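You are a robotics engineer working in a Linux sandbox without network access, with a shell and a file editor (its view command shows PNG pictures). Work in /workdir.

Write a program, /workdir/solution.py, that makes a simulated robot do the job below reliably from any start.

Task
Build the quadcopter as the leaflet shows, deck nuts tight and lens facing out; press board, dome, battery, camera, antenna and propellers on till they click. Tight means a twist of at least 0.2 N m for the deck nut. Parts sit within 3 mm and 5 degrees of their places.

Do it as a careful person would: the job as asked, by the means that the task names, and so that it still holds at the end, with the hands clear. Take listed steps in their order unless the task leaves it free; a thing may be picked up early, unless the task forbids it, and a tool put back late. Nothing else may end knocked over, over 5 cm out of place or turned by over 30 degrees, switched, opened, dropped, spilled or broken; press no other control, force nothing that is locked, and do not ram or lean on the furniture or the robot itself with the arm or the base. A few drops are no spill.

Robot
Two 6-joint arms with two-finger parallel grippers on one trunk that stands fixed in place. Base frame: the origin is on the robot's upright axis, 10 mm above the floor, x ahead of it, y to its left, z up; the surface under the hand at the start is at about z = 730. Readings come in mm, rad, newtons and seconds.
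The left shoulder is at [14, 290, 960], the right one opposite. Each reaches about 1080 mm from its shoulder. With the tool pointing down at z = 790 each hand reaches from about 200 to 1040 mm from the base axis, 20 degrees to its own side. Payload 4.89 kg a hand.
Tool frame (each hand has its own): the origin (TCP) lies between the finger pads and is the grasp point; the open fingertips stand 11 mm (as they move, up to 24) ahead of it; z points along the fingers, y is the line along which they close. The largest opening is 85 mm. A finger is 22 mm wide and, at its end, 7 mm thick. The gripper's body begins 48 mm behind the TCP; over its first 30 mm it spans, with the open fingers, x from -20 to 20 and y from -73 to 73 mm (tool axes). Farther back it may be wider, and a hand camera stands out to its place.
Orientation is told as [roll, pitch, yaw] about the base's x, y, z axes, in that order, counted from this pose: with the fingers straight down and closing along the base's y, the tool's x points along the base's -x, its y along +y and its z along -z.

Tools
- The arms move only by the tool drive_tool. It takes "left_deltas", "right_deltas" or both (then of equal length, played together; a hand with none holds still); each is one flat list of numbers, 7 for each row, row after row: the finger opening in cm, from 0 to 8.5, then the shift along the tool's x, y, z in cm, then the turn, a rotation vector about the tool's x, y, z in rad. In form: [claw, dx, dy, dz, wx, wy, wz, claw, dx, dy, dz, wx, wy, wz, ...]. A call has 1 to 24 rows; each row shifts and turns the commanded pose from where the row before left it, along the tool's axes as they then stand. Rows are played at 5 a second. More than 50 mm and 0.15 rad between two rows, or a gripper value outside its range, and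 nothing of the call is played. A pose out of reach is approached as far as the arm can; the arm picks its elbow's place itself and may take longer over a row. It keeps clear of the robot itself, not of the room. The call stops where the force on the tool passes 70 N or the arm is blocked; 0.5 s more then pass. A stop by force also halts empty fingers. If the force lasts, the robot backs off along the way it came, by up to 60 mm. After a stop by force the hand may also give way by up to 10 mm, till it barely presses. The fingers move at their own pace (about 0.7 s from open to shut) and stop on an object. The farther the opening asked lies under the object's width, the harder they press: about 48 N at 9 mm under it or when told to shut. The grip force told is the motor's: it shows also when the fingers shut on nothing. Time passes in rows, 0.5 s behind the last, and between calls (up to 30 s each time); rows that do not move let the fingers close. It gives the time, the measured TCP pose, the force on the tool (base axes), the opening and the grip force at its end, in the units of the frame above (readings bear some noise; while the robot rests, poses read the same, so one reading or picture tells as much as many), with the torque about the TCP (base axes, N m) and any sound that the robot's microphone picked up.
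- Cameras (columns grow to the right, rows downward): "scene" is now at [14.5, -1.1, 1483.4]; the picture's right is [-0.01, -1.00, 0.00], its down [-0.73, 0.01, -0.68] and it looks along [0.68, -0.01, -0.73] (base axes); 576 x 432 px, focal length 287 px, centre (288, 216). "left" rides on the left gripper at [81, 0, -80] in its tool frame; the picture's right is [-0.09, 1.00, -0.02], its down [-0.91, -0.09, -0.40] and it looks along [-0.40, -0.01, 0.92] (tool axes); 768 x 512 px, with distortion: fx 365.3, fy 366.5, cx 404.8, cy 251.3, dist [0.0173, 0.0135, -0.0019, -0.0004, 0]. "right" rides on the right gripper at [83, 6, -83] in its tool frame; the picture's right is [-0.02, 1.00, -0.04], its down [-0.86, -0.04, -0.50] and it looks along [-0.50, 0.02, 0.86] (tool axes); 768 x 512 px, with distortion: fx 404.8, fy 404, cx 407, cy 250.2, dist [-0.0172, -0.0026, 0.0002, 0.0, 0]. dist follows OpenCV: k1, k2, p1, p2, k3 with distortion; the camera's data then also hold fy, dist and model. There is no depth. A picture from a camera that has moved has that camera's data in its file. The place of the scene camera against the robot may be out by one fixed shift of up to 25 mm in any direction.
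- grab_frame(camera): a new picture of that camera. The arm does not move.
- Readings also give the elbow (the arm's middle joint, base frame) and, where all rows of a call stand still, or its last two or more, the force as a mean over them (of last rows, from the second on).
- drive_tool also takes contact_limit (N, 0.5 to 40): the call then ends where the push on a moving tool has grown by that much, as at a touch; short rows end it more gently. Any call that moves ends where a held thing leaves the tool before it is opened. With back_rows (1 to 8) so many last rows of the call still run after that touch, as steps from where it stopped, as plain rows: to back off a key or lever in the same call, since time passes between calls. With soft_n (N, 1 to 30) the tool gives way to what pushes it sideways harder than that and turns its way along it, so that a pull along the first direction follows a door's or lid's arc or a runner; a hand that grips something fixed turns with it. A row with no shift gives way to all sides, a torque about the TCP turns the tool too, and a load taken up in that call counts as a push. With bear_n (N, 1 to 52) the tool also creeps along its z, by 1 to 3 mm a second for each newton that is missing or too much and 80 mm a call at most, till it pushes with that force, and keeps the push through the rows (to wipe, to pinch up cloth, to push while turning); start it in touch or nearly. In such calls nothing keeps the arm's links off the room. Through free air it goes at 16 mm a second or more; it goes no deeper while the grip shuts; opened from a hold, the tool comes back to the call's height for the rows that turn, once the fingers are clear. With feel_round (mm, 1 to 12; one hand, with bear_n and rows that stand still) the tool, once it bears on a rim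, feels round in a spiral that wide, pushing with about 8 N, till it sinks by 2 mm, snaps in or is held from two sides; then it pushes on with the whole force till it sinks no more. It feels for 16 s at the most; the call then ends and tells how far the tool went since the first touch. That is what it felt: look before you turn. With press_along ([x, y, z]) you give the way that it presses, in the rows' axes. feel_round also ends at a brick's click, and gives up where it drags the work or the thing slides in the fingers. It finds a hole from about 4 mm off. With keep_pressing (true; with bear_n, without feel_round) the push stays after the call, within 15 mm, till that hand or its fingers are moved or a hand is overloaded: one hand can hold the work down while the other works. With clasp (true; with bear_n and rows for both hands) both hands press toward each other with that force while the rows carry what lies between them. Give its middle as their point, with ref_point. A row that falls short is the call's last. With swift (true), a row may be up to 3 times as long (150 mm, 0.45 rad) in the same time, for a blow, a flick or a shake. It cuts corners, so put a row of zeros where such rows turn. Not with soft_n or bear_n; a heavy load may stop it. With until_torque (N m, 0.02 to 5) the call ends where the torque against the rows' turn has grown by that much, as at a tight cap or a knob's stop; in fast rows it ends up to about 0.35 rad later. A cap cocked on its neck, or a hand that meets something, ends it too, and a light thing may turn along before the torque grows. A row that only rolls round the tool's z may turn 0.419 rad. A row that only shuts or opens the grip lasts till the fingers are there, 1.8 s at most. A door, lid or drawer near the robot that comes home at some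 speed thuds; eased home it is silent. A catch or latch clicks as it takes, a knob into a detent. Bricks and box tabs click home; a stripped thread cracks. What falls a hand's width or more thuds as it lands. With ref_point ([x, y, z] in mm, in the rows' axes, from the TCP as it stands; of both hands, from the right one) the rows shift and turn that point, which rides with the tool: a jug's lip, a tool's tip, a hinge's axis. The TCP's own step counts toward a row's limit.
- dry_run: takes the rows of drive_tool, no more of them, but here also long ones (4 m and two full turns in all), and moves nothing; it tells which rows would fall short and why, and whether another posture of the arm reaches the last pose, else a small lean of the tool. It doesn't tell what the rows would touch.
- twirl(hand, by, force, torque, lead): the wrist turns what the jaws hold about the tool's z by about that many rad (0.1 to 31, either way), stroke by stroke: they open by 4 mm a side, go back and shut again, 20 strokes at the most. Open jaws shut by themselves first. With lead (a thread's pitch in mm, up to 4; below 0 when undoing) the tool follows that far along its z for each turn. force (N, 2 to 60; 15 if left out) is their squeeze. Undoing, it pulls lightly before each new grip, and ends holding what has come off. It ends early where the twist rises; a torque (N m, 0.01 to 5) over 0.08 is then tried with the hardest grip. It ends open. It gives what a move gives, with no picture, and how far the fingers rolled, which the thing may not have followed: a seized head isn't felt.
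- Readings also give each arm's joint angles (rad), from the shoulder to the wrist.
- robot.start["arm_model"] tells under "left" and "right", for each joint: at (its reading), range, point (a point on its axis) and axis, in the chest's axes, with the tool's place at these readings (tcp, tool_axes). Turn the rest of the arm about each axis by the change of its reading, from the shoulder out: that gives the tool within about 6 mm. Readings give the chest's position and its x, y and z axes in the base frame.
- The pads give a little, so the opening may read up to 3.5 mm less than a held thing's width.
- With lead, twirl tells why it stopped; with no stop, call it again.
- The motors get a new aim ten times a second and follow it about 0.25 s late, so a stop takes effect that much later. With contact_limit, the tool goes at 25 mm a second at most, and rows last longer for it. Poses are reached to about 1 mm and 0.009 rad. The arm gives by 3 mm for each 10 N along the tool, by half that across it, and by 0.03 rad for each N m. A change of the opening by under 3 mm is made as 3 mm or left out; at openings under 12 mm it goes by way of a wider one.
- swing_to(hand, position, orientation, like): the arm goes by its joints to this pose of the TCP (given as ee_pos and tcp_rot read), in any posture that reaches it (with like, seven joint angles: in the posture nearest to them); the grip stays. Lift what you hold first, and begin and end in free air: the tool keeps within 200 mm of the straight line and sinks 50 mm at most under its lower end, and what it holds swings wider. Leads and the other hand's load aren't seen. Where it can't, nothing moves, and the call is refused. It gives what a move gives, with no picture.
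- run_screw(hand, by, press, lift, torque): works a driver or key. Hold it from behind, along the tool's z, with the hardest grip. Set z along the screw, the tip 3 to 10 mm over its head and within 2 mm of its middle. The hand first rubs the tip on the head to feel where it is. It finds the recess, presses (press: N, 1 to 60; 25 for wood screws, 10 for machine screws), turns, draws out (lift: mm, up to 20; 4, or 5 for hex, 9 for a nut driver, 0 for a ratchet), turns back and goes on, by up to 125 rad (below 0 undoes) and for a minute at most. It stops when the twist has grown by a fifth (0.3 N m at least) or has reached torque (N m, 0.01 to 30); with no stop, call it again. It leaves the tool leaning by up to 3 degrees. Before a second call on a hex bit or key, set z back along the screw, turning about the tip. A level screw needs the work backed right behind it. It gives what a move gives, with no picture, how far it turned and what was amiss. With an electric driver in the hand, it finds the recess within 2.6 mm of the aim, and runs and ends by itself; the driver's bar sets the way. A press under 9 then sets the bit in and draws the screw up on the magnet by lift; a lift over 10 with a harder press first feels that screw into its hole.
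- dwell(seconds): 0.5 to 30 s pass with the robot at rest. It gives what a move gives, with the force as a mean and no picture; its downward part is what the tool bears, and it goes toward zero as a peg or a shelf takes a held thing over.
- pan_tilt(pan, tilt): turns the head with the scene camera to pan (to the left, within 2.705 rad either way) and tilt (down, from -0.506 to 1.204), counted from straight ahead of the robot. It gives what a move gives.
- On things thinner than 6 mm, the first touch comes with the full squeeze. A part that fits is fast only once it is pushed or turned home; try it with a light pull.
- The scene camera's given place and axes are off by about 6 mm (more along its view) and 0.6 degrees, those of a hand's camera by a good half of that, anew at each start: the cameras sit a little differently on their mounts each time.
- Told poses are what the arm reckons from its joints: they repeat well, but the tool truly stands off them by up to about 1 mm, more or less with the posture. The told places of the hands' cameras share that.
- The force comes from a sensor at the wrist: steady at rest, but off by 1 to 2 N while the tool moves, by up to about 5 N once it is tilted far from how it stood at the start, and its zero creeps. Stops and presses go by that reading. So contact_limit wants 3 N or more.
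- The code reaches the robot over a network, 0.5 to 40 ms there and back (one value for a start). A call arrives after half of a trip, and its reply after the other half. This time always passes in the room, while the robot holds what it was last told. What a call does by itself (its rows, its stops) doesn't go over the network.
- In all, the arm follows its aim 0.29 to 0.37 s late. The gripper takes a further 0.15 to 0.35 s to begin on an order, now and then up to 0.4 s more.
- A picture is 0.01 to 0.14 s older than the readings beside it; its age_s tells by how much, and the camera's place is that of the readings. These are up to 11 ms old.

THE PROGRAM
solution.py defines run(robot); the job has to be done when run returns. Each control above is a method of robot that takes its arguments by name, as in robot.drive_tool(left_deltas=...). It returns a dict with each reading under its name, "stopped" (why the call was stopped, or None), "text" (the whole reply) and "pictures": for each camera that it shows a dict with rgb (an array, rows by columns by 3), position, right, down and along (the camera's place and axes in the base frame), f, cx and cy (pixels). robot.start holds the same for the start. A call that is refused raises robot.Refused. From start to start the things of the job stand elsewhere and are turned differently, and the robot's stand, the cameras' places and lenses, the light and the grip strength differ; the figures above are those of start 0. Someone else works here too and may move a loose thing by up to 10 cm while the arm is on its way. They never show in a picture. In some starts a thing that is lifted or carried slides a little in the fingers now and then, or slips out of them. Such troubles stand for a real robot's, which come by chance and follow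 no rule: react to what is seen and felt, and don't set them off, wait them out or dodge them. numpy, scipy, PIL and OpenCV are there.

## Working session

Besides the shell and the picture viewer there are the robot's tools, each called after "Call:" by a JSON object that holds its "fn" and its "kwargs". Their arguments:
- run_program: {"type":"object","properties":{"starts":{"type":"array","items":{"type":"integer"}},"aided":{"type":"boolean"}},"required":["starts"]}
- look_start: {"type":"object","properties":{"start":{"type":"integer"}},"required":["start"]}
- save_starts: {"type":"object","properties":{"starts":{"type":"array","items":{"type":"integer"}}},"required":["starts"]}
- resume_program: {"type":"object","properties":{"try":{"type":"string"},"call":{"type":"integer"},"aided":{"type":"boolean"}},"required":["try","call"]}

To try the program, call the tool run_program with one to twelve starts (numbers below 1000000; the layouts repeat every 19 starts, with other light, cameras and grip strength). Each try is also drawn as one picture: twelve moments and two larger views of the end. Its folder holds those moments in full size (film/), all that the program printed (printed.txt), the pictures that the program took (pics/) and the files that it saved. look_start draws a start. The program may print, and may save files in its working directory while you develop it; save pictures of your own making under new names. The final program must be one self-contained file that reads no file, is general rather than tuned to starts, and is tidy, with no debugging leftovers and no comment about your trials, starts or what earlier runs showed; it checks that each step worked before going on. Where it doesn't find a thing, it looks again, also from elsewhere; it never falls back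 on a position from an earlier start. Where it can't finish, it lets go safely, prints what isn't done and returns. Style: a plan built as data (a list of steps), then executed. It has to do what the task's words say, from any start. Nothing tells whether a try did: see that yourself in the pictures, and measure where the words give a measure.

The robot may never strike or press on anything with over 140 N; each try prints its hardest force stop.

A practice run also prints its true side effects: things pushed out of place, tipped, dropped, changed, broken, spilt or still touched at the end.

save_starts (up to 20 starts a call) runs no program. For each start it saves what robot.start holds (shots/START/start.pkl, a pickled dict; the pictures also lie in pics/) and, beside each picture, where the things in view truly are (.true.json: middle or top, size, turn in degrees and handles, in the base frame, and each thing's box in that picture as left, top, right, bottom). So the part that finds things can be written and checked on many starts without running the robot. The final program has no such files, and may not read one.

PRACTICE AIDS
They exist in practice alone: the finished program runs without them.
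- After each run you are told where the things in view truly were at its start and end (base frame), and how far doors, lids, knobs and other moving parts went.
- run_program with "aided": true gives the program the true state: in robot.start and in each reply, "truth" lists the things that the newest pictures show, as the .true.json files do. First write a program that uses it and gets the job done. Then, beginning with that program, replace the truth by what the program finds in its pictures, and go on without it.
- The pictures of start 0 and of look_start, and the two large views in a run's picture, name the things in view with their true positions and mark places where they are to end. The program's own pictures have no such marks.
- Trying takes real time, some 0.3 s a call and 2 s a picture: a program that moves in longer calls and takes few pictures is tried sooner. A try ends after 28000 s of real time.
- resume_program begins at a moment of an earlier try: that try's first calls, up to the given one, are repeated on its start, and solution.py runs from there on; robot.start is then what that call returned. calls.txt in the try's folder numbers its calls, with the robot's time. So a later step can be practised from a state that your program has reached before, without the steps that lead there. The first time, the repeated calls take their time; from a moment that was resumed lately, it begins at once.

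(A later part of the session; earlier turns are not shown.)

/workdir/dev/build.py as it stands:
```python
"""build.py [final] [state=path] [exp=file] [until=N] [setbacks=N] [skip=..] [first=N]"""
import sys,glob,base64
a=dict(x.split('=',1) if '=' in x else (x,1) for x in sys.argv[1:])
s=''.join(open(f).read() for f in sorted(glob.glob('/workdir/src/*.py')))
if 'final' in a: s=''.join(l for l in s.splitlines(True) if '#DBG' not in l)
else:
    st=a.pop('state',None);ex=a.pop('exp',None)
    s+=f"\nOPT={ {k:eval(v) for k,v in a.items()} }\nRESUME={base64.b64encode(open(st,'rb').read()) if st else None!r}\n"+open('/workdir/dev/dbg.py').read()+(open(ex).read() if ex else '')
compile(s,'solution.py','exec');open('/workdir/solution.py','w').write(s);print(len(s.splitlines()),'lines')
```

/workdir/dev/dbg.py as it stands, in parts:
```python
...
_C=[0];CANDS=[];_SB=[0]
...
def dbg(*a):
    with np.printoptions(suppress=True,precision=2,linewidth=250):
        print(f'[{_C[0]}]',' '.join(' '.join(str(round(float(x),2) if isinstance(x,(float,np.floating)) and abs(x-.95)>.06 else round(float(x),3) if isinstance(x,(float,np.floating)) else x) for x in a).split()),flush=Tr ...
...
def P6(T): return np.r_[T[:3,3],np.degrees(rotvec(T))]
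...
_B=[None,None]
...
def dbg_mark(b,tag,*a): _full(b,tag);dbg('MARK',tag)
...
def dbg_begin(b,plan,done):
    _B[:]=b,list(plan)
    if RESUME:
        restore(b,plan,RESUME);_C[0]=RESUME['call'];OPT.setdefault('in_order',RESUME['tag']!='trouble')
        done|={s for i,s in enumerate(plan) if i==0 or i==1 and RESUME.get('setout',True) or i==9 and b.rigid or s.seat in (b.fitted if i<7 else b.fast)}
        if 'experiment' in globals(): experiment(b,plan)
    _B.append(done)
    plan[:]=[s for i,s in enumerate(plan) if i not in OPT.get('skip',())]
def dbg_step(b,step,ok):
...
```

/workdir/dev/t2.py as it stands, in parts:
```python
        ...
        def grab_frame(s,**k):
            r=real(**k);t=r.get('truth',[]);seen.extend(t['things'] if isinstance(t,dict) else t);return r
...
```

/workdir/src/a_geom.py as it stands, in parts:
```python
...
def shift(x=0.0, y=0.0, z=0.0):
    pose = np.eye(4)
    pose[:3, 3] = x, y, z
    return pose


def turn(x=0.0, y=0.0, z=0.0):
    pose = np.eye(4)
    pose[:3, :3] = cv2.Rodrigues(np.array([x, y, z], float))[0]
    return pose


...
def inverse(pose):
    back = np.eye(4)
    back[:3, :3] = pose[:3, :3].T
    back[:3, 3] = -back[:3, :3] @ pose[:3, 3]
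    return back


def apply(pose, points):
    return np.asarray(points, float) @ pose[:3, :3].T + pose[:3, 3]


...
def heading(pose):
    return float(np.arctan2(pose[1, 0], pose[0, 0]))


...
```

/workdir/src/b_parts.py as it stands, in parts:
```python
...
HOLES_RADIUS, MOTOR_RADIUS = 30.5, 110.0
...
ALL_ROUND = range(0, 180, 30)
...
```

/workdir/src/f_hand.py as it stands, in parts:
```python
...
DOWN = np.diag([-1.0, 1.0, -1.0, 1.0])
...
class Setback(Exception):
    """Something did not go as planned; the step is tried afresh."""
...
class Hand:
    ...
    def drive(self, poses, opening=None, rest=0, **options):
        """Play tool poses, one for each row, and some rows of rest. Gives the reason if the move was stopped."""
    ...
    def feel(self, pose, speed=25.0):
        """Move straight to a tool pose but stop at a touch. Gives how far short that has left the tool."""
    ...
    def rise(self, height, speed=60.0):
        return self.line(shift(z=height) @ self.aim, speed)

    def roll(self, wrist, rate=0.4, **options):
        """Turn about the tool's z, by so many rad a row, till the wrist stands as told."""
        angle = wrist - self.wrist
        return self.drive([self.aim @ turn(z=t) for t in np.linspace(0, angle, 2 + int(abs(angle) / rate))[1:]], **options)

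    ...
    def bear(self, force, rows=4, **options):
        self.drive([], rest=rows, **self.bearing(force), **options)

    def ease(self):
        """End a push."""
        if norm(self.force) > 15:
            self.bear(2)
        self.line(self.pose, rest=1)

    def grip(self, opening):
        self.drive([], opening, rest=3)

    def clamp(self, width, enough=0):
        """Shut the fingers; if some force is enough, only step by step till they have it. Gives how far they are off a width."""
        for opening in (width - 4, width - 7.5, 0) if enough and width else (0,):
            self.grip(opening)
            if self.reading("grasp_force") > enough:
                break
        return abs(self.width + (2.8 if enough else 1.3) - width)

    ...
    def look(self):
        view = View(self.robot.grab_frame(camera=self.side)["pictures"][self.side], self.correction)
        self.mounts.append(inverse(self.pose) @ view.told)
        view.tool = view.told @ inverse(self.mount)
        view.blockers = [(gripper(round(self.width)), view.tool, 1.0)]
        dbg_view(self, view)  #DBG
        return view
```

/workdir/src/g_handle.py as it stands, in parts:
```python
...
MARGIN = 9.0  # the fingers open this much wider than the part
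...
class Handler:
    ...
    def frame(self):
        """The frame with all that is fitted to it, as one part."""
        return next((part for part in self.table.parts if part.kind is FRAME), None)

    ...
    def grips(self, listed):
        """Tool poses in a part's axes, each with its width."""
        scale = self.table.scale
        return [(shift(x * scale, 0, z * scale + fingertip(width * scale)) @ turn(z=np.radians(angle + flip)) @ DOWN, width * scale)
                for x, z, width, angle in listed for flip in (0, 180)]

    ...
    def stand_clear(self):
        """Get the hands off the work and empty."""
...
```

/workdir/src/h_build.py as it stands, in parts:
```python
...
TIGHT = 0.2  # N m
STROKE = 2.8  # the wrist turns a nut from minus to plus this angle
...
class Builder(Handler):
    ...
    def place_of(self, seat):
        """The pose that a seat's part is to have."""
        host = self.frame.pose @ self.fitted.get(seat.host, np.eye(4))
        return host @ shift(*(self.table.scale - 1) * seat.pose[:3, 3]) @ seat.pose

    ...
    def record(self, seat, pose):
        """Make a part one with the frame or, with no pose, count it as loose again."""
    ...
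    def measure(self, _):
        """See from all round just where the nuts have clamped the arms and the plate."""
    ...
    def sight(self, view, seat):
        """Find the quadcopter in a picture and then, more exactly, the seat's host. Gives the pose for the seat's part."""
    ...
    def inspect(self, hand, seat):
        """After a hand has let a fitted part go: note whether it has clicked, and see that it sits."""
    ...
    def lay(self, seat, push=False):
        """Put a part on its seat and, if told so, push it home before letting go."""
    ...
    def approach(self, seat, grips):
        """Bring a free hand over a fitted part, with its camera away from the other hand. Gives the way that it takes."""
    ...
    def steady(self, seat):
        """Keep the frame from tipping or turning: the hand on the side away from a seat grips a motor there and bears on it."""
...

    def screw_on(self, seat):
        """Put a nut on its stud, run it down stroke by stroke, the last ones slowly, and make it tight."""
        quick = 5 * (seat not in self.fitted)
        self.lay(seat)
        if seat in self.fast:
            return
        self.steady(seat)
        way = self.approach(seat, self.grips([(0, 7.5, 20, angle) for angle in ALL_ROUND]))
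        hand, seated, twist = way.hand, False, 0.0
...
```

```bash
cd /workdir; cat > dev/exp9.py <<'E'
def nuts(b,h):
    r=h.robot.grab_frame(camera=h.side);_C[0]+=1
    T=r.get('truth');T=T['things'] if isinstance(T,dict) else T
    return [(t['name'][-3:],t['centre'],t['yaw']) for t in T if 'nut' in t['name'] or 'frame' in t['name']]
def experiment(b,plan):
    for i in (7,8):
        seat=plan[i].seat
        b.steady(seat)
        way=b.approach(seat,b.grips([(0,7.5,20,a) for a in ALL_ROUND]));hand=way.hand
        for stroke in range(2):
            hand.roll(-1.0)
            hand.feel(shift(*(b.sight(hand.look(), seat) @ way.grip)[:3, 3]) @ turn(z=heading(hand.aim @ DOWN)) @ DOWN)
            z0=hand.twist;hand.clamp(way.width);dbg('TEST',i,'zero',z0,hand.twist,nuts(b,hand));top=0;n=0
            for k in range(40):
                hand.drive([hand.aim@turn(z=0.035)],rest=1)
                dbg('TEST',k,round(np.degrees(hand.wrist),1),hand.twist,hand.width,hand.force,[x[2] for x in nuts(b,hand)] if k%3==2 else '')
                n+=hand.twist>0.25
                if n>12: break
            hand.ease();hand.grip(way.width+MARGIN);hand.rise(6)
        b.stand_clear()
    raise Quit
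E
python dev/build.py state=runs/036_start60/state0626.z exp=dev/exp9.py
```

```text
2368 lines
```

Call:
{"fn": "resume_program", "kwargs": {"try": "036_start60", "call": 626, "aided": true}}

```text
start 60: the program ran to its end; ended at 1141 s after 169 calls; force stops 0; side effects: none; picture: runs/038_start60/film.png
truly, at the start (base frame, mm): quadcopter frame middle [578.0, 87.0, 749.0], turned 84.0 degrees; red motor arm middle [665.0, 511.0, 750.0], turned 145.0 degrees; yellow motor arm middle [667.0, 208.0, 750.0], turned -106.0 degrees; red motor arm middle [758.0, 404.0, 750.0], turned 14.0 degrees; yellow motor arm middle [458.0, 289.0, 750.0], turned -1.0 degrees; deck plate middle [457.0, 159.0, 740.0], turned -179.0 degrees; deck nut middle [621.0, -40.0, 740.0], turned 60.0 degrees; deck nut middle [640.0, -234.0, 740.0], turned -94.0 degrees; flight board middle [821.0, 143.0, 739.0], turned 128.0 degrees; clear dome middle [521.0, -338.0, 749.0], turned 81.0 degrees; flight battery middle [721.0, -290.0, 743.0], turned -18.0 degrees; flight camera middle [526.0, -74.0, 744.0], turned 30.0 degrees; stub antenna middle [472.0, 66.0, 740.0], turned 121.0 degrees; red propeller middle [608.0, -112.0, 741.0], turned 90.0 degrees; yellow propeller middle [808.0, -219.0, 741.0], turned 53.0 degrees; red propeller middle [547.0, -250.0, 741.0], turned -35.0 degrees
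truly, at the end (base frame, mm): quadcopter frame middle [569.0, 112.0, 749.0], turned 18.0 degrees; red motor arm middle [544.0, 44.0, 755.0], turned -115.0 degrees; yellow motor arm middle [514.0, 131.0, 755.0], turned 154.0 degrees; red motor arm middle [600.0, 162.0, 755.0], turned 67.0 degrees; yellow motor arm middle [630.0, 72.0, 755.0], turned -28.0 degrees; deck plate middle [573.0, 102.0, 761.0], turned 18.0 degrees; deck nut middle [584.0, 67.0, 765.0], turned -18.0 degrees; deck nut middle [561.0, 137.0, 765.0], turned -175.0 degrees; flight board middle [821.0, 143.0, 739.0], turned 128.0 degrees; clear dome middle [521.0, -338.0, 749.0], turned 81.0 degrees; flight camera middle [526.0, -74.0, 744.0], turned 30.0 degrees; stub antenna middle [472.0, 66.0, 740.0], turned 121.0 degrees; red propeller middle [608.0, -112.0, 741.0], turned 90.0 degrees; deck trestle middle [626.0, 336.0, 739.0], turned -92.0 degrees; arm rest bar middle [452.0, 421.0, 744.0], turned -68.0 degrees
```

```bash
cd /workdir; grep -E "TEST|CRASH|SETBACK" runs/038_start60/log.txt | sed -E 's/^\[[0-9]+\] TEST //' | awk '/zero/{print "";print;next} {y=""; if(match($0,/\] \[.*\]/)) y=substr($0,RSTART+2); if(y!="") printf "%s@%s w%s %s\n",$3,$2,$4,y; else printf "%s ",$3}'
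```

```text
7 zero 0.0 0.04 [('ame', [567.0, 111.0, 749.0], 21.0), ('nut', [584.0, 68.0, 765.0], 0.0), ('nut', [558.0, 136.0, 765.0], -173.0)]
0.3 0.3 0.21@-51.9 w18.9 [20.0, -1.0, -173.0]
0.16 0.13 0.11@-46.0 w18.5 [21.0, -1.0, -173.0]
0.13 0.12 0.06@-39.8 w18.1 [21.0, -1.0, -173.0]
0.05 0.17 0.17@-33.9 w17.2 [20.0, -2.0, -173.0]
0.28 0.39 0.34@-28.1 w17.6 [20.0, -4.0, -173.0]
0.42 0.42 0.36@-22.1 w18.1 [20.0, -7.0, -173.0]
0.37 0.32 0.34@-16.0 w18.5 [20.0, -9.0, -173.0]
0.33 0.31 
7 zero 0.0 0.06 [('ame', [567.0, 111.0, 749.0], 20.0), ('nut', [584.0, 67.0, 765.0], -10.0), ('nut', [558.0, 136.0, 765.0], -173.0)]
0.34 0.36 0.35@-51.7 w18.9 [20.0, -12.0, -174.0]
0.32 0.34 0.32@-45.7 w18.9 [20.0, -13.0, -174.0]
0.32 0.3 0.29@-39.6 w18.9 [20.0, -15.0, -174.0]
0.25 0.26 0.25@-33.5 w18.5 [20.0, -15.0, -174.0]
0.17 0.2 0.18@-27.1 w18.1 [20.0, -16.0, -174.0]
0.12 0.1 0.2@-21.5 w17.6 [20.0, -16.0, -174.0]
0.26 0.36 0.38@-15.6 w17.6 [19.0, -17.0, -174.0]

8 zero 0.0 -0.04 [('ame', [568.0, 111.0, 749.0], 20.0), ('nut', [584.0, 67.0, 765.0], -17.0), ('nut', [559.0, 136.0, 765.0], -174.0)]
0.2 0.18 0.16@-51.1 w18.1 [20.0, -17.0, -174.0]
0.1 0.16 0.26@-45.4 w17.6 [19.0, -17.0, -174.0]
0.37 0.45 0.53@-39.9 w18.1 [19.0, -18.0, -175.0]
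0.48 0.47 0.44@-33.6 w18.5 [19.0, -18.0, -175.0]
0.44 0.44 0.42@-27.7 w18.9 [19.0, -18.0, -175.0]
0.38 0.35 0.33@-21.4 w18.9 [19.0, -18.0, -175.0]

8 zero 0.0 0.03 [('ame', [569.0, 112.0, 749.0], 19.0), ('nut', [584.0, 68.0, 765.0], -18.0), ('nut', [560.0, 137.0, 765.0], -175.0)]
0.24 0.2 0.16@-51.8 w18.5 [19.0, -18.0, -175.0]
0.13 0.11 0.18@-46.0 w17.6 [19.0, -18.0, -175.0]
0.27 0.38 0.44@-40.5 w17.6 [18.0, -18.0, -175.0]
0.52 0.48 0.45@-34.5 w18.5 [18.0, -18.0, -176.0]
0.39 0.42 0.41@-28.4 w18.9 [18.0, -18.0, -176.0]
0.39 0.37 0.3@-22.3 w18.9 [18.0, -19.0, -176.0]
0.34 
```

```bash
cd /workdir; for r in 036_start62 029_start52 029_start56 036_start91 029_start53 036_start82; do echo $r $(grep -E "STROKE|===== [789]" runs/$r/log.txt | awk '/STROKE/{printf "%s/%s ",$3,$4; next}{printf "\n%s ",$1}'); done; ls runs/036_start62/state*; sed -i 's/for i in (7,8):/for i in (7,):/; s/turn(z=0.035)/turn(z=0.05)/; s/n+=hand.twist>0.25/n+=hand.twist>0.7/; s/if n>12: break/if n>1: break/; s/for stroke in range(2)/for stroke in range(1)/; s/range(40)/range(60)/' dev/exp9.py; cat dev/exp9.py | tail -14
```

```text
036_start62 [222] -0.6/2.8 -0.7/2.8 -0.5/2.8 -0.7/2.8 -0.3/2.8 -0.8/2.79 -0.3/0.07 [366] -0.7/2.8 -0.4/2.8 -0.9/2.8 -0.5/2.8 -0.6/2.8 -0.9/2.61 [480]
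029_start52 [254] -0.6/2.8 -0.7/2.79 -0.5/2.79 -0.9/2.8 -0.6/2.8 -0.8/2.8 -0.1/2.43 [381] -0.9/2.8 -0.8/2.8 -0.5/2.8 -0.8/2.79 -0.9/2.79 -0.8/2.79 -0.1/-0.24 [499]
029_start56 [268] -1.9/2.79 -0.7/2.79 -0.4/2.79 -1.3/2.79 -0.8/2.79 -0.8/2.79 -0.7/1.65 [409] -0.7/2.8 -1.0/2.8 -0.6/2.8 -0.9/2.8 -0.8/2.8 -0.8/2.75 -0.4/-1.79 [531]
036_start91 [308] -0.7/2.8 -0.6/2.8 -1.5/2.8 -0.5/2.8 -0.7/2.79 -0.4/2.74 -0.2/-0.95 [445] -0.9/2.8 -0.9/2.81 -1.7/2.8 -0.6/2.8 -1.0/2.79 -0.4/2.04 [550]
029_start53 [311] -0.5/2.8 -0.8/2.8 -0.7/2.8 -0.5/2.81 -0.5/2.8 -0.8/2.75 -0.3/-0.83 [444] -0.7/2.8 -0.8/2.8 -0.7/2.79 -0.6/2.8 -0.7/2.8 -0.6/2.1 [556]
036_start82 [224] -0.7/2.8 -0.3/2.8 -0.7/2.8 -0.6/2.79 -0.6/2.8 -0.8/2.8 -0.4/2.79 -1.1/2.68 [378] -0.9/2.8 -0.7/2.79 -0.8/2.8 -0.6/2.79 -0.9/2.8 -1.8/2.79 -0.5/2.75 -0.3/-0.54 [552]
runs/036_start62/state0000.z
runs/036_start62/state0047.z
runs/036_start62/state0087.z
runs/036_start62/state0107.z
runs/036_start62/state0129.z
runs/036_start62/state0149.z
runs/036_start62/state0169.z
runs/036_start62/state0173.z
runs/036_start62/state0187.z
runs/036_start62/state0222.z
runs/036_start62/state0366.z
runs/036_start62/state0480.z
runs/036_start62/state0492.z
runs/036_start62/state0514.z
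runs/036_start62/state0538.z
runs/036_start62/state0598.z
runs/036_start62/state0648.z
runs/036_start62/state0675.z
runs/036_start62/state0698.z
runs/036_start62/state0721.z
runs/036_start62/state0744.z
        b.steady(seat)
        way=b.approach(seat,b.grips([(0,7.5,20,a) for a in ALL_ROUND]));hand=way.hand
        for stroke in range(1):
            hand.roll(-1.0)
            hand.feel(shift(*(b.sight(hand.look(), seat) @ way.grip)[:3, 3]) @ turn(z=heading(hand.aim @ DOWN)) @ DOWN)
            z0=hand.twist;hand.clamp(way.width);dbg('TEST',i,'zero',z0,hand.twist,nuts(b,hand));top=0;n=0
            for k in range(60):
                hand.drive([hand.aim@turn(z=0.05)],rest=1)
                dbg('TEST',k,round(np.degrees(hand.wrist),1),hand.twist,hand.width,hand.force,[x[2] for x in nuts(b,hand)] if k%3==2 else '')
                n+=hand.twist>0.7
                if n>1: break
            hand.ease();hand.grip(way.width+MARGIN);hand.rise(6)
        b.stand_clear()
    raise Quit
```

```bash
cd /workdir; python dev/build.py state=runs/036_start62/state0480.z exp=dev/exp9.py
```

```text
2368 lines
```

Call:
{"fn": "resume_program", "kwargs": {"try": "036_start62", "call": 480, "aided": true}}

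```text
start 62: the program ran to its end; ended at 895 s after 105 calls; force stops 0; side effects: none; picture: runs/039_start62/film.png
truly, at the start (base frame, mm): quadcopter frame middle [556.0, 79.0, 749.0], turned -101.0 degrees; red motor arm middle [594.0, 429.0, 750.0], turned 114.0 degrees; yellow motor arm middle [413.0, 182.0, 750.0], turned -88.0 degrees; red motor arm middle [568.0, 178.0, 750.0], turned -140.0 degrees; yellow motor arm middle [453.0, 291.0, 750.0], turned -24.0 degrees; deck plate middle [729.0, 247.0, 741.0], turned 159.0 degrees; deck nut middle [580.0, 509.0, 741.0], turned 94.0 degrees; deck nut middle [573.0, -223.0, 741.0], turned 18.0 degrees; flight board middle [732.0, -134.0, 739.0], turned 50.0 degrees; clear dome middle [476.0, -306.0, 750.0], turned 12.0 degrees; flight battery middle [744.0, 120.0, 744.0], turned 152.0 degrees; flight camera middle [575.0, 240.0, 744.0], turned -11.0 degrees; stub antenna middle [420.0, -73.0, 741.0], turned 96.0 degrees; red propeller middle [556.0, 10.0, 742.0], turned 163.0 degrees; yellow propeller middle [431.0, 13.0, 742.0], turned 117.0 degrees; red propeller middle [503.0, -73.0, 742.0], turned -158.0 degrees
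truly, at the end (base frame, mm): quadcopter frame middle [659.0, 38.0, 749.0], turned -152.0 degrees; red motor arm middle [637.0, -16.0, 756.0], turned -103.0 degrees; yellow motor arm middle [716.0, 29.0, 756.0], turned -15.0 degrees; red motor arm middle [672.0, 109.0, 756.0], turned 74.0 degrees; yellow motor arm middle [592.0, 66.0, 756.0], turned 163.0 degrees; deck plate middle [653.0, 47.0, 761.0], turned 28.0 degrees; deck nut middle [637.0, 79.0, 765.0], turned -155.0 degrees; deck nut middle [671.0, 15.0, 766.0], turned -103.0 degrees; flight board middle [732.0, -134.0, 739.0], turned 50.0 degrees; clear dome middle [476.0, -306.0, 750.0], turned 12.0 degrees; flight battery middle [744.0, 120.0, 744.0], turned 152.0 degrees; flight camera middle [575.0, 240.0, 744.0], turned -11.0 degrees; stub antenna middle [420.0, -73.0, 741.0], turned 96.0 degrees; red propeller middle [556.0, 10.0, 742.0], turned 163.0 degrees; yellow propeller middle [431.0, 13.0, 742.0], turned 117.0 degrees; red propeller middle [503.0, -73.0, 742.0], turned -158.0 degrees
```

```bash
cd /workdir; cat > dev/t9 <<'E'
#!/bin/bash
grep -E "TEST|CRASH|SETBACK" /workdir/runs/$1*/log.txt | sed -E 's/^\[[0-9]+\] TEST //' | awk '/zero/{print "";print;next} {y=""; if(match($0,/\] \[.*\]/)) y=substr($0,RSTART+2); if(y!="") printf "%s@%s w%s %s\n",$3,$2,$4,y; else printf "%s ",$3}'
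E
chmod +x dev/t9; dev/t9 039
```

```text
7 zero 0.01 -0.09 [('ame', [658.0, 40.0, 749.0], -150.0), ('nut', [634.0, 80.0, 766.0], -78.0), ('nut', [671.0, 18.0, 766.0], -100.0)]
0.21 0.34 0.37@-49.3 w17.7 [-150.0, -81.0, -101.0]
0.51 0.42 0.42@-41.0 w17.7 [-151.0, -89.0, -101.0]
0.45 0.49 0.46@-32.2 w17.7 [-151.0, -97.0, -101.0]
0.56 0.56 0.58@-24.0 w17.7 [-151.0, -105.0, -102.0]
0.59 0.61 0.63@-15.5 w17.7 [-151.0, -113.0, -102.0]
0.64 0.67 0.63@-6.6 w17.7 [-151.0, -121.0, -102.0]
0.65 0.63 0.69@1.7 w18.1 [-152.0, -129.0, -102.0]
0.65 0.64 0.64@10.4 w18.1 [-152.0, -137.0, -102.0]
0.68 0.64 0.62@18.9 w18.4 [-152.0, -140.0, -103.0]
0.62 0.61 0.5@27.5 w18.8 [-152.0, -143.0, -103.0]
0.49 0.4 0.29@36.7 w18.8 [-152.0, -144.0, -103.0]
0.27 0.15 0.05@45.6 w18.4 [-152.0, -144.0, -102.0]
-0.08 -0.11 -0.06@54.4 w17.7 [-151.0, -144.0, -102.0]
0.25 0.52 0.6@61.9 w17.7 [-152.0, -146.0, -103.0]
0.69 0.7 0.67@70.0 w18.1 [-152.0, -150.0, -103.0]
0.66 0.65 0.61@79.0 w18.4 [-152.0, -153.0, -103.0]
0.57 0.51 0.44@87.9 w18.8 [-152.0, -154.0, -103.0]
0.33 0.27 0.18@96.7 w18.8 [-152.0, -155.0, -102.0]
0.07 -0.02 -0.1@105.8 w18.1 [-152.0, -154.0, -102.0]
-0.1 0.12 0.4@113.6 w17.3 [-152.0, -155.0, -102.0]
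```

```bash
cd /workdir; cat > dev/exp9.py <<'E'
def nuts(b,h):
    r=h.robot.grab_frame(camera=h.side);_C[0]+=1
    T=r.get('truth');T=T['things'] if isinstance(T,dict) else T
    return [(t['name'][-3:],t['foot_top_z'],t['yaw'],t['tilt']) for t in T if 'nut' in t['name'] or 'frame' in t['name'] or 'plate' in t['name']]
def work(b,plan,i,start,moves):
    seat=plan[i].seat
    b.steady(seat)
    way=b.approach(seat,b.grips([(0,7.5,20,a) for a in ALL_ROUND]));hand=way.hand
    hand.roll(start)
    hand.feel(shift(*(b.sight(hand.look(), seat) @ way.grip)[:3, 3]) @ turn(z=heading(hand.aim @ DOWN)) @ DOWN)
    z0=hand.twist;hand.clamp(way.width);dbg('TEST',i,'zero',z0,hand.twist,nuts(b,hand))
    for step,n in moves:
        out=[]
        for k in range(n):
            hand.drive([hand.aim@turn(z=step)],rest=1);out.append(int(100*hand.twist))
            if abs(hand.twist)>0.6 and hand.twist*step>0: break
        dbg('TEST',step,out,round(np.degrees(hand.wrist),1),[x[2] for x in nuts(b,hand)])
    hand.ease();hand.grip(way.width+MARGIN);hand.rise(6)
    b.stand_clear()
def experiment(b,plan):
    work(b,plan,8,0,[(0.02,10),(-0.02,14),(-0.1,5),(0.05,20)])
    work(b,plan,7,2.7,[(-0.02,6),(-0.25,20)])
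    work(b,plan,8,0,[(0.03,14)])
    work(b,plan,7,-2.7,[(0.2,26)])
    raise Quit
E
python dev/build.py state=runs/036_start62/state0480.z exp=dev/exp9.py
```

```text
2372 lines
```

Call:
{"fn": "resume_program", "kwargs": {"try": "036_start62", "call": 480, "aided": true}}

```text
start 62: the program ran to its end; ended at 1055 s after 209 calls; force stops 0; side effects: none; picture: runs/040_start62/film.png
truly, at the start (base frame, mm): quadcopter frame middle [556.0, 79.0, 749.0], turned -101.0 degrees; red motor arm middle [594.0, 429.0, 750.0], turned 114.0 degrees; yellow motor arm middle [413.0, 182.0, 750.0], turned -88.0 degrees; red motor arm middle [568.0, 178.0, 750.0], turned -140.0 degrees; yellow motor arm middle [453.0, 291.0, 750.0], turned -24.0 degrees; deck plate middle [729.0, 247.0, 741.0], turned 159.0 degrees; deck nut middle [580.0, 509.0, 741.0], turned 94.0 degrees; deck nut middle [573.0, -223.0, 741.0], turned 18.0 degrees; flight board middle [732.0, -134.0, 739.0], turned 50.0 degrees; clear dome middle [476.0, -306.0, 750.0], turned 12.0 degrees; flight battery middle [744.0, 120.0, 744.0], turned 152.0 degrees; flight camera middle [575.0, 240.0, 744.0], turned -11.0 degrees; stub antenna middle [420.0, -73.0, 741.0], turned 96.0 degrees; red propeller middle [556.0, 10.0, 742.0], turned 163.0 degrees; yellow propeller middle [431.0, 13.0, 742.0], turned 117.0 degrees; red propeller middle [503.0, -73.0, 742.0], turned -158.0 degrees
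truly, at the end (base frame, mm): quadcopter frame middle [656.0, 39.0, 749.0], turned -154.0 degrees; red motor arm middle [631.0, -14.0, 756.0], turned -107.0 degrees; yellow motor arm middle [713.0, 27.0, 756.0], turned -17.0 degrees; red motor arm middle [671.0, 110.0, 756.0], turned 74.0 degrees; yellow motor arm middle [590.0, 70.0, 756.0], turned 160.0 degrees; deck plate middle [651.0, 48.0, 761.0], turned 26.0 degrees; deck nut middle [636.0, 81.0, 766.0], turned -90.0 degrees; deck nut middle [667.0, 15.0, 766.0], turned -105.0 degrees; flight board middle [732.0, -134.0, 739.0], turned 50.0 degrees; clear dome middle [476.0, -306.0, 750.0], turned 12.0 degrees; flight battery middle [744.0, 120.0, 744.0], turned 152.0 degrees; flight camera middle [575.0, 240.0, 744.0], turned -11.0 degrees; stub antenna middle [420.0, -73.0, 741.0], turned 96.0 degrees; red propeller middle [556.0, 10.0, 742.0], turned 163.0 degrees; yellow propeller middle [431.0, 13.0, 742.0], turned 117.0 degrees; red propeller middle [503.0, -73.0, 742.0], turned -158.0 degrees
```

```bash
cd /workdir; dev/sm 040 'TEST|CRASH|SETBACK' 300
```

```text
== /workdir/runs/040_start62 [689] END
[494] TEST 8 zero 0.01 0.0 [('ame', [734.0, 765.0], -149.0, 0), ('ate', [754.0, 769.0], 31.0, 0), ('nut', [759.0, 772.0], -77.0, 0), ('nut', [759.0, 773.0], -100.0, 0)]
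[505] TEST 0.02 [9, 5, 0, -4, -9, -9, -1, 7, 11, 11] 11.3 [-149.0, 31.0, -77.0, -99.0]
[520] TEST -0.02 [-7, -4, -7, -6, -6, -9, -5, -6, -5, -5, -4, -4, -8, -5] -4.3 [-149.0, 31.0, -77.0, -84.0]
[526] TEST -0.1 [-6, -6, -3, -4, -4] -33.0 [-149.0, 31.0, -77.0, -55.0]
[545] TEST 0.05 [8, 7, 13, 7, 9, 12, 14, 9, 12, 13, 14, 13, 12, 14, 13, 14, 51, 79] 16.7 [-150.0, 30.0, -78.0, -101.0]
[567] TEST 7 zero 0.0 -0.01 [('ame', [734.0, 765.0], -150.0, 0), ('ate', [754.0, 769.0], 30.0, 0), ('nut', [759.0, 772.0], -78.0, 0), ('nut', [759.0, 773.0], -101.0, 0)]
[574] TEST -0.02 [-20, -22, -26, -22, -23, -23] 148.2 [-150.0, 30.0, -72.0, -101.0]
[595] TEST -0.25 [-21, -27, -40, -32, -28, -23, -17, -18, -12, -12, -10, -7, -6, -6, -2, -1, 0, -1, 0, -1] -138.5 [-150.0, 29.0, -146.0, -101.0]
[619] TEST 8 zero 0.01 -0.02 [('ame', [734.0, 765.0], -150.0, 0), ('ate', [755.0, 769.0], 29.0, 0), ('nut', [760.0, 773.0], -147.0, 0), ('nut', [759.0, 772.0], -101.0, 0)]
[632] TEST 0.03 [11, 7, 2, -4, 4, 3, 5, 15, 26, 41, 59, 71] 19.2 [-153.0, 26.0, -149.0, -104.0]
[653] TEST 7 zero 0.0 -0.01 [('ame', [734.0, 765.0], -153.0, 0), ('ate', [755.0, 769.0], 26.0, 0), ('nut', [760.0, 773.0], -156.0, 0), ('nut', [759.0, 772.0], -104.0, 0)]
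[680] TEST 0.2 [2, 0, -1, 2, 1, 2, 2, 4, 3, 5, 6, 8, 8, 10, 11, 10, 13, 22, 34, 45, 41, 48, 54, 59, 59, 65] 141.9 [-155.0, 25.0, -90.0, -105.0]
```

```bash
cd /workdir; python - <<'E'
s=open('dev/exp9.py').read()
s=s[:s.index('def experiment')]+'''def experiment(b,plan):
    b.screw_on(plan[8].seat);dbg('TEST',nuts(b,b.active));dbg_mark(b,8)
    b.screw_on(plan[7].seat);dbg('TEST',nuts(b,b.active));dbg_mark(b,9)
    work(b,plan,8,0,[(0.04,30),(-0.02,14),(-0.1,5),(0.05,20)])
    work(b,plan,7,0,[(0.04,30),(-0.02,14),(-0.1,5),(0.05,20)])
    raise Quit
'''
open('dev/exp9.py','w').write(s)
E
python dev/build.py state=runs/036_start62/state0222.z exp=dev/exp9.py
```

```text
2372 lines
```

Call:
{"fn": "resume_program", "kwargs": {"try": "036_start62", "call": 222, "aided": true}}

```text
start 62: the program crashed; ended at 586 s after 132 calls; force stops 0; side effects: none; picture: runs/041_start62/film.png
truly, at the start (base frame, mm): quadcopter frame middle [556.0, 79.0, 749.0], turned -101.0 degrees; red motor arm middle [594.0, 429.0, 750.0], turned 114.0 degrees; yellow motor arm middle [413.0, 182.0, 750.0], turned -88.0 degrees; red motor arm middle [568.0, 178.0, 750.0], turned -140.0 degrees; yellow motor arm middle [453.0, 291.0, 750.0], turned -24.0 degrees; deck plate middle [729.0, 247.0, 741.0], turned 159.0 degrees; deck nut middle [580.0, 509.0, 741.0], turned 94.0 degrees; deck nut middle [573.0, -223.0, 741.0], turned 18.0 degrees; flight board middle [732.0, -134.0, 739.0], turned 50.0 degrees; clear dome middle [476.0, -306.0, 750.0], turned 12.0 degrees; flight battery middle [744.0, 120.0, 744.0], turned 152.0 degrees; flight camera middle [575.0, 240.0, 744.0], turned -11.0 degrees; stub antenna middle [420.0, -73.0, 741.0], turned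 96.0 degrees; red propeller middle [556.0, 10.0, 742.0], turned 163.0 degrees; yellow propeller middle [431.0, 13.0, 742.0], turned 117.0 degrees; red propeller middle [503.0, -73.0, 742.0], turned -158.0 degrees
truly, at the end (base frame, mm): quadcopter frame middle [656.0, 42.0, 749.0], turned -148.0 degrees; red motor arm middle [636.0, -13.0, 756.0], turned -103.0 degrees; yellow motor arm middle [714.0, 36.0, 756.0], turned -13.0 degrees; red motor arm middle [664.0, 115.0, 756.0], turned 80.0 degrees; yellow motor arm middle [587.0, 63.0, 756.0], turned 170.0 degrees; deck plate middle [651.0, 51.0, 762.0], turned 32.0 degrees; deck nut middle [670.0, 20.0, 766.0], turned 129.0 degrees; deck nut middle [573.0, -223.0, 741.0], turned 18.0 degrees; flight board middle [732.0, -134.0, 739.0], turned 50.0 degrees; clear dome middle [476.0, -306.0, 750.0], turned 12.0 degrees; flight battery middle [744.0, 120.0, 744.0], turned 152.0 degrees; flight camera middle [575.0, 240.0, 744.0], turned -11.0 degrees; stub antenna middle [420.0, -73.0, 741.0], turned 96.0 degrees; red propeller middle [556.0, 10.0, 742.0], turned 163.0 degrees; yellow propeller middle [431.0, 13.0, 742.0], turned 117.0 degrees; red propeller middle [503.0, -73.0, 742.0], turned -158.0 degrees
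Traceback (most recent call last):
  File "solution.py", line 2344, in run
    try: _run(robot)
         ~~~~^^^^^^^
  File "solution.py", line 2236, in run
    dbg_begin(builder, plan, done)  #DBG
    ~~~~~~~~~^^^^^^^^^^^^^^^^^^^^^
  File "solution.py", line 2327, in dbg_begin
    if 'experiment' in globals(): experiment(b,plan)
                                  ~~~~~~~~~~^^^^^^^^
  File "solution.py", line 2368, in experiment
    b.screw_on(plan[8].seat);dbg('TEST',nuts(b,b.active));dbg_mark(b,8)
                                                          ~~~~~~~~^^^^^
  File "solution.py", line 2317, in dbg_mark
    def dbg_mark(b,tag,*a): _full(b,tag);dbg('MARK',tag)
                            ~~~~~^^^^^^^
  File "solution.py", line 2298, in _full
    d=dict(_light(),tag=tag,setout=_B[1][1] in _B[2],active=b.hands.index(b.active),slipped=[_part(h.lost) for h in b.hands],snags=b.snags,call=_C[0],start={k:v for k,v in b.hands[0].robot.start.items() if k not in('truth',)},maps=[np.packbits(m) for m in (tb.mat,tb.wall<0,tb.clutter<0,tb.boxes<0,b.site)],
                                               ~~^^^
IndexError: list index out of range
```

```bash
cd /workdir; dev/sm 041 'TEST|CRASH|SETBACK|STROKE|MARK' 300; dev/tw 041 | cut -c1-300
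```

```text
== /workdir/runs/041_start62 [354] CRASH Traceback (most recent call last): File "solution.py", line 2344, in run try: _run(robot) ~~~~^^^^^^^ File "solution.py", line 2236, in run dbg_begin(builder, plan, done) #DBG ~~~~~~~~~^^^^^^^^^^^^^^^^^^^^^ File "solution.py", line 2327, in dbg_begin if 'experiment' in globals(): experiment(b,plan) ~~~~~~~~~~^^^^^^^^ File "solution.py", line 2368, in experiment b.screw_on(plan[8].seat);dbg('TEST',nuts(b,b.active));dbg_mark(b,8) ~~~~~~~~^^^^^ File "solution.py", line 2317, in dbg_mark def dbg_mark(b,tag,*a): _full(b,tag);dbg('MARK',tag) ~~~~~^^^^^^^ File "solution.py", line 2298, in _full d=dict(_light(),tag=tag,setout=_B[1][1] in _B[2],active=b.hands.index(b.active),slipped=[_part(h.lost) for h in b.hands],snags=b.snags,call=_C[0],start={k:v for k,v in b.hands[0].robot.start.items() if k not in('truth',)},maps=[np.packbits(m) for m in (tb.mat,tb.wall<0,tb.clutter<0,tb.boxes<0,b.site)], ~~^^^ IndexError: list index out of range
[255] STROKE -0.5 2.79 0.0
[264] STROKE -0.5 2.79 0.0
[274] STROKE -0.7 2.8 0.0
[284] STROKE -0.5 2.8 0.0
[293] STROKE -1.4 2.8 0.0
[303] STROKE -0.5 2.8 0.0
[344] STROKE -0.2 -0.57 0.33
[354] TEST [('ame', [734.0, 764.0], -148.0, 0), ('ate', [754.0, 771.0], 32.0, 2), ('nut', [759.0, 772.0], 129.0, 0), ('nut', [734.0, 747.0], 18.0, 0)]
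[354] CRASH Traceback (most recent call last): File "solution.py", line 2344, in run try: _run(robot) ~~~~^^^^^^^ File "solution.py", line 2236, in run dbg_begin(builder, plan, done) #DBG ~~~~~~~~~^^^^^^^^^^^^^^^^^^^^^ File "solution.py", line 2327, in dbg_begin if 'experiment' in globals(): experim
== /workdir/runs/041_start62
grip 96.8: -7 6 8 8 9 9 10 10 11 11 12 14 12 14 14 14 16 15 14 15 16 16 17 18 18 19 20 23 22 31 25 27 33 | -0.2 -0.57 0.33
18 1 0 0 3 1 2 2 
```

```bash
cd /workdir; grep -h "torque grew" runs/036_start62/log.txt runs/041*/log.txt runs/036_start60/log.txt; grep -n -E "^ *31[01] " runs/036_start62/calls.txt | cut -c1-400; grep -h -o "'heard': '[^']*'" runs/03*/log.txt | sort | uniq -c; grep -h calibrated runs/036_start62/log.txt
```

```text
[311] . l 542.4 [631.7 78.8 789.5] F [-0.5 -0.2 0.8] Tz -0.08 w 17.7 96.7 the torque grew by the amount asked; the commanded pose is now the measured one {'right_still pressing with': 5}
[447] . r 754.9 [672.6 18.4 789.3] F [-0.2 0.7 0.8] Tz -0.09 w 17.7 96.7 the torque grew by the amount asked; the commanded pose is now the measured one {'left_still pressing with': 5}
[312] . r 541.8 [671.6 19.7 789.8] F [0.9 1.6 0.4] Tz -0.07 w 17.7 96.8 the torque grew by the amount asked; the commanded pose is now the measured one {'left_still pressing with': 5}
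[325] . r 556.7 [586.1 69.1 789.3] F [-0.4 0.9 -0.2] Tz -0.03 w 18.5 33.0 the torque grew by the amount asked; the commanded pose is now the measured one {'left_still pressing with': 5}
[512] . l 833.9 [554.5 136.2 789.3] F [-1.2 -2. 0.3] Tz -0.08 w 17.6 32.9 the torque grew by the amount asked; the commanded pose is now the measured one {'right_still pressing with': 5}
310:310 541.4 s drive_tool
311:311 542.4 s drive_tool
     68 'heard': 'snap'
      4 'heard': 'thud'
[36] calibrated left [-5.45 -0.06 -7.97 -0.01 0.03 0.09] [546.59 80.4 734.08 -0. -0. 169.22] 0.934 0.39
[47] calibrated right [ 1.81 -1.45 0.26 -0.01 0.03 -0.17] [546.25 80.98 734.59 -0. -0. 169.39] 0.931 0.43
```

```bash
cd /workdir; python - <<'E'
s=open('dev/dbg.py').read()
s=s.replace("_B[:]=b,list(plan)\n","_B[:]=b,list(plan),done\n").replace("    _B.append(done)\n","")
open('dev/dbg.py','w').write(s)
E
cat > dev/exp9.py <<'E'
def nuts(b,h):
    r=h.robot.grab_frame(camera=h.side);_C[0]+=1
    T=r.get('truth');T=T['things'] if isinstance(T,dict) else T
    return [(t['name'][-3:],t['foot_top_z'],t['yaw'],t['tilt']) for t in T if 'nut' in t['name'] or 'frame' in t['name'] or 'plate' in t['name']]
def work(b,plan,i,strokes,limit):
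    seat=plan[i].seat;b.lay(seat)
    b.steady(seat)
    way=b.approach(seat,b.grips([(0,7.5,20,a) for a in ALL_ROUND]));hand=way.hand;top=0
    for step,span in strokes:
        hand.roll(-2.8)
        hand.feel(shift(*(b.sight(hand.look(), seat) @ way.grip)[:3, 3]) @ turn(z=heading(hand.aim @ DOWN)) @ DOWN)
        z0=hand.twist;hand.clamp(way.width)
        if step>0.3: hand.bear(8,3);hand.roll(span-2.8,0.4,bear_n=8,until_torque=0.12)
        else:
            out=[]
            while hand.wrist<span-2.8 and top<limit:
                hand.drive([hand.aim@turn(z=step)],rest=1);out.append(int(100*hand.twist));top=hand.twist
            dbg('TEST',i,z0,*out,'wrist',hand.wrist,nuts(b,hand))
        hand.ease();hand.grip(way.width+MARGIN);hand.rise(6)
        if top>=limit: break
    b.record(seat,b.place_of(seat));b.stand_clear();dbg_mark(b,9)
def experiment(b,plan):
    work(b,plan,7,[(0.4,5.6)]*5+[(0.15,4.0)],0.12)
    work(b,plan,8,[(0.4,5.6)]*5+[(0.15,4.0),(0.08,5.6)],0.4)
    work(b,plan,7,[(0.08,5.6)],0.45)
    work(b,plan,8,[(0.06,5.6)],0.45)
    raise Quit
E
python dev/build.py state=runs/036_start62/state0222.z exp=dev/exp9.py
```

```text
2373 lines
```

Call:
{"fn": "resume_program", "kwargs": {"try": "036_start62", "call": 222, "aided": true}}

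```text
start 62: the program ran to its end; ended at 906 s after 370 calls; force stops 0; side effects: none; picture: runs/042_start62/film.png
truly, at the start (base frame, mm): quadcopter frame middle [556.0, 79.0, 749.0], turned -101.0 degrees; red motor arm middle [594.0, 429.0, 750.0], turned 114.0 degrees; yellow motor arm middle [413.0, 182.0, 750.0], turned -88.0 degrees; red motor arm middle [568.0, 178.0, 750.0], turned -140.0 degrees; yellow motor arm middle [453.0, 291.0, 750.0], turned -24.0 degrees; deck plate middle [729.0, 247.0, 741.0], turned 159.0 degrees; deck nut middle [580.0, 509.0, 741.0], turned 94.0 degrees; deck nut middle [573.0, -223.0, 741.0], turned 18.0 degrees; flight board middle [732.0, -134.0, 739.0], turned 50.0 degrees; clear dome middle [476.0, -306.0, 750.0], turned 12.0 degrees; flight battery middle [744.0, 120.0, 744.0], turned 152.0 degrees; flight camera middle [575.0, 240.0, 744.0], turned -11.0 degrees; stub antenna middle [420.0, -73.0, 741.0], turned 96.0 degrees; red propeller middle [556.0, 10.0, 742.0], turned 163.0 degrees; yellow propeller middle [431.0, 13.0, 742.0], turned 117.0 degrees; red propeller middle [503.0, -73.0, 742.0], turned -158.0 degrees
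truly, at the end (base frame, mm): quadcopter frame middle [656.0, 41.0, 749.0], turned -148.0 degrees; red motor arm middle [639.0, -14.0, 756.0], turned -99.0 degrees; yellow motor arm middle [714.0, 37.0, 756.0], turned -11.0 degrees; red motor arm middle [663.0, 114.0, 756.0], turned 80.0 degrees; yellow motor arm middle [587.0, 65.0, 756.0], turned 166.0 degrees; deck plate middle [651.0, 51.0, 761.0], turned 32.0 degrees; deck nut middle [631.0, 81.0, 766.0], turned -14.0 degrees; deck nut middle [670.0, 19.0, 766.0], turned 127.0 degrees; flight board middle [732.0, -134.0, 739.0], turned 50.0 degrees; clear dome middle [476.0, -306.0, 750.0], turned 12.0 degrees; flight battery middle [744.0, 120.0, 744.0], turned 152.0 degrees; flight camera middle [575.0, 240.0, 744.0], turned -11.0 degrees; stub antenna middle [420.0, -73.0, 741.0], turned 96.0 degrees; red propeller middle [556.0, 10.0, 742.0], turned 163.0 degrees; yellow propeller middle [431.0, 13.0, 742.0], turned 117.0 degrees; red propeller middle [503.0, -73.0, 742.0], turned -158.0 degrees
```

```bash
cd /workdir; dev/sm 042 'TEST|CRASH|SETBACK|MARK' 420
```

```text
== /workdir/runs/042_start62 [592] END
[330] TEST 7 0.01 1 -1 -2 1 0 0 -1 0 2 0 1 0 0 0 1 0 1 -1 -2 0 0 1 0 -2 -3 2 0 wrist 1.24 [('ame', [734.0, 764.0], -144.0, 0), ('ate', [755.0, 769.0], 37.0, 0), ('nut', [759.0, 772.0], 158.0, 0)]
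[338] MARK 9
[445] TEST 8 0.01 1 1 0 2 1 2 -1 0 1 1 0 0 3 3 -1 1 1 2 -1 4 0 0 1 3 0 1 3 wrist 1.25 [('ame', [734.0, 765.0], -144.0, 0), ('ate', [755.0, 769.0], 36.0, 0), ('nut', [759.0, 773.0], 156.0, 0), ('nut', [759.0, 773.0], -23.0, 0)]
[500] TEST 8 0.01 0 3 3 2 4 4 5 0 0 8 -2 6 -4 4 2 9 -3 9 4 15 1 14 0 19 2 8 10 19 21 15 12 18 20 19 28 31 31 28 31 37 36 38 38 35 31 32 40 wrist 0.942 [('ame', [734.0, 765.0], -145.0, 0), ('ate', [755.0, 769.0], 35.0, 0), ('nut', [759.0, 773.0], 154.0, 0), ('nut', [759.0, 772.0], 131.0, 0)]
[508] MARK 9
[560] TEST 7 -0.01 -10 7 6 9 6 7 6 8 9 7 9 13 12 11 11 16 12 12 16 15 14 15 22 19 17 22 19 21 23 22 28 26 28 35 28 34 38 38 47 wrist 0.3 [('ame', [734.0, 765.0], -147.0, 0), ('ate', [755.0, 769.0], 33.0, 0), ('nut', [759.0, 773.0], -12.0, 0), ('nut', [759.0, 773.0], 129.0, 0)]
[569] MARK 9
[584] TEST 8 0.02 59 wrist -2.76 [('ame', [734.0, 765.0], -148.0, 0), ('ate', [755.0, 769.0], 32.0, 0), ('nut', [759.0, 772.0], -14.0, 0), ('nut', [759.0, 773.0], 127.0, 0)]
[592] MARK 9
```

```bash
cd /workdir; cp -r src bak_src_6; cat dev/ed.py; grep -h "INSPECT deck nut" runs/03[36]*/log.txt | cut -c1-80 | head -24; python - <<'E'
exec(open('/workdir/dev/ed.py').read())
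s=open('src/h_build.py').read()
s=s[:s.index('    def screw_on')]+'''    # The deck nuts

    def reach_nut(self, seat):
        """Hold the frame with one hand and bring the other over a nut. Gives the way that this one takes."""
        self.steady(seat)
        return self.approach(seat, self.grips([(0, 7.5, 20, angle) for angle in ALL_ROUND]))

    def regrip(self, way, seat, wrist):
        """Take a new grip on a nut, with the wrist at an angle. Gives the twist that was read with open fingers."""
        hand = way.hand
        if hand.opening < way.width:
            hand.ease()
            hand.grip(way.width + MARGIN)
            hand.rise(6)
        hand.roll(wrist)
        hand.feel(shift(*(self.sight(hand.look(), seat) @ way.grip)[:3, 3]) @ turn(z=heading(hand.aim @ DOWN)) @ DOWN)
        zero = hand.twist
        if hand.clamp(way.width) > 3:
            raise Setback("the deck nut is not between the fingers")
        return zero

    def run_down(self, seat):
        """Put a nut on its stud, run it down stroke by stroke till it meets the plate, and slacken it a little."""
        self.lay(seat)
        way = self.reach_nut(seat)
        for _ in range(14):
            self.regrip(way, seat, -STROKE)
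            way.hand.bear(8, 3)
            if way.hand.roll(STROKE, 0.3, bear_n=8, until_torque=0.12):
                break
        else:
            raise Setback("the deck nut does not run down its thread")
        dbg("STROKE", _, way.hand.wrist, 0)  #DBG
        if way.hand.wrist < SLACK - STROKE:
            self.regrip(way, seat, SLACK - STROKE)
        way.hand.roll(way.hand.wrist - SLACK)
        self.record(seat, self.place_of(seat))
        self.fast |= set(self.fitted)
        self.stand_clear()
        self.inspect(way.hand, seat)

    def straighten(self, _):
        """The arms have play on their pegs: where a motor stands aside, shut the fingers on it just where it is to be."""
        motor = MOTOR_RADIUS - HOLES_RADIUS
        for allowed in (1.0, 1.3, 1.6, 2.0):
            self.measure(None)
            arms = [seat for seat, pose in self.fitted.items() if seat.kind in ARMS
                    and abs(apply(inverse(self.place_of(seat)) @ self.frame.pose @ pose, [motor, 0, 0])[1]) > allowed]
            if not arms:
                return
            for seat in arms:
                way = self.approach(seat, self.grips([(motor, 15, 30, 0)]))
                if way.hand.feel(self.place_of(seat) @ way.grip) > 3:
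                    raise Setback("the fingers met something on their way to a motor")
                way.hand.grip(23.5 * self.table.scale)
                dbg("NUDGE", seat.kind.name, P6(inverse(self.place_of(seat) @ way.grip) @ way.hand.pose))  #DBG
                way.hand.grip(way.width + MARGIN)
                self.record(seat, self.place_of(seat))

    def tighten(self, seat):
        """Turn a nut on, at last in small steps, till it has twice the twist that is asked or as much as the fingers give."""
        way, twists = self.reach_nut(seat), [0.0, 0.0]
        for _ in range(8):
            zero = self.regrip(way, seat, -STROKE)
            way.hand.roll(STROKE, 0.12, until_torque=0.15)
            while way.hand.wrist < STROKE - 0.1 and sum(twists[-2:]) < 4 * TIGHT:
                way.hand.roll(way.hand.wrist + 0.1, rest=1)
                twists = sorted([*twists, way.hand.twist - zero])
            dbg("STROKE", _, way.hand.wrist, twists[-1])  #DBG
            if np.mean(twists[-2:]) > 1.35 * TIGHT:
                self.stand_clear()
                return self.inspect(way.hand, seat)
        raise Setback("the deck nut does not get tight")
'''
open('src/h_build.py','w').write(s)
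E
grep -n "RED_ARM" src/*.py | cut -c1-150
```

```text
def sub(f,a,b,n=1):
    f='/workdir/src/'+f+'.py';s=open(f).read();assert s.count(a)>=1,(f,a);assert n==0 or s.count(a)==n,(f,a,s.count(a));open(f,'w').write(s.replace(a,b))
def cut(f,a,z,b):
    f='/workdir/src/'+f+'.py';s=open(f).read();i=s.index(a);j=s.index(z,i) if z else len(s);open(f,'w').write(s[:i]+b+s[j:])
[306] INSPECT deck nut 0.964 [-0. -0.01 4.01 -0. 0. 0.21]
[446] INSPECT deck nut 1.2 [-0.02 -0.02 -0.44 0.01 0.01 -0.14]
[466] INSPECT deck nut 1.17 [ 0. -0. 4.37 0.01 0.01 0.29]
[589] INSPECT deck nut 1.17 [ 0.01 0. 0.07 0. -0. 0.08]
[414] INSPECT deck nut 0.976 [-0.01 0.04 5.19 -0.01 -0.02 -0.36]
[627] INSPECT deck nut 1.13 [ 0.04 0.01 -0.1 -0.01 0.01 -0.06]
[647] INSPECT deck nut 1.12 [0.01 0.01 5.26 0.01 0.01 0.04]
[813] INSPECT deck nut 1.08 [ 0. -0.04 -0.41 0.01 -0.02 -0.11]
[349] INSPECT deck nut 0.999 [-0.01 -0. 3.84 -0. -0.01 -0.15]
[523] INSPECT deck nut 1.07 [ 0. 0.01 -0.36 -0.01 0.01 0.1 ]
[545] INSPECT deck nut 1.16 [0.02 0.02 4.75 0.01 0.02 0.18]
[673] INSPECT deck nut 1.16 [ 0.01 -0.01 0.57 0.02 0.01 -0.01]
[245] INSPECT deck nut 1.15 [-0.01 -0.04 5.24 0.01 -0.01 0.17]
[422] INSPECT deck nut 1.09 [-0.02 -0.08 -0.83 0.03 0.01 -0.13]
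[442] INSPECT deck nut 0.922 [ 0.01 -0.01 4.38 0. 0.01 0.34]
[626] INSPECT deck nut 1.19 [-0.09 -0.01 0.1 0. -0.03 0.08]
[241] INSPECT deck nut 1.17 [-0.01 -0.02 3.96 -0.01 -0.01 -0.07]
[366] INSPECT deck nut 1.15 [-0.01 0.01 -0.31 0. 0. -0.07]
[387] INSPECT deck nut 1.18 [ 0.02 0.02 4.09 -0. 0.02 0. ]
[480] INSPECT deck nut 1.22 [0.05 0.03 1.21 0. 0.02 0.12]
[244] INSPECT deck nut 1.2 [-0.01 0.01 5. -0.02 -0.01 0.46]
[378] INSPECT deck nut 1.29 [ 0.02 0.06 0.05 -0.03 -0. 0.15]
[402] INSPECT deck nut 1.13 [ 0. -0.02 5.16 0.01 0.01 0.66]
[552] INSPECT deck nut 1.24 [-0.03 -0.02 0.19 0.01 -0.01 -0.11]
src/b_parts.py:115:RED_ARM = Kind("red arm", arm_solids(), 2, 1, 0.56, RED, (79.5, 23, 550, 0.15), ((12, 1, 16, 0),),
src/b_parts.py:117:YELLOW_ARM = replace(RED_ARM, name="yellow arm", tint=YELLOW)
src/b_parts.py:136:LOOSE = (PLATE, RED_ARM, YELLOW_ARM, RED_PROPELLER, YELLOW_PROPELLER, BATTERY, CAMERA, BOARD, NUT, DOME, ANTENNA)
src/h_build.py:334:                  if arm.kind in (RED_ARM, YELLOW_ARM) and pose[0, 3] * seat.pose[0, 3] < 0]
src/i_plan.py:19:    motors = ((YELLOW_ARM, YELLOW_PROPELLER, 45), (RED_ARM, RED_PROPELLER, 135), (YELLOW_ARM, YELLOW_PROPELLER, -135), (RED_ARM, RED_
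```

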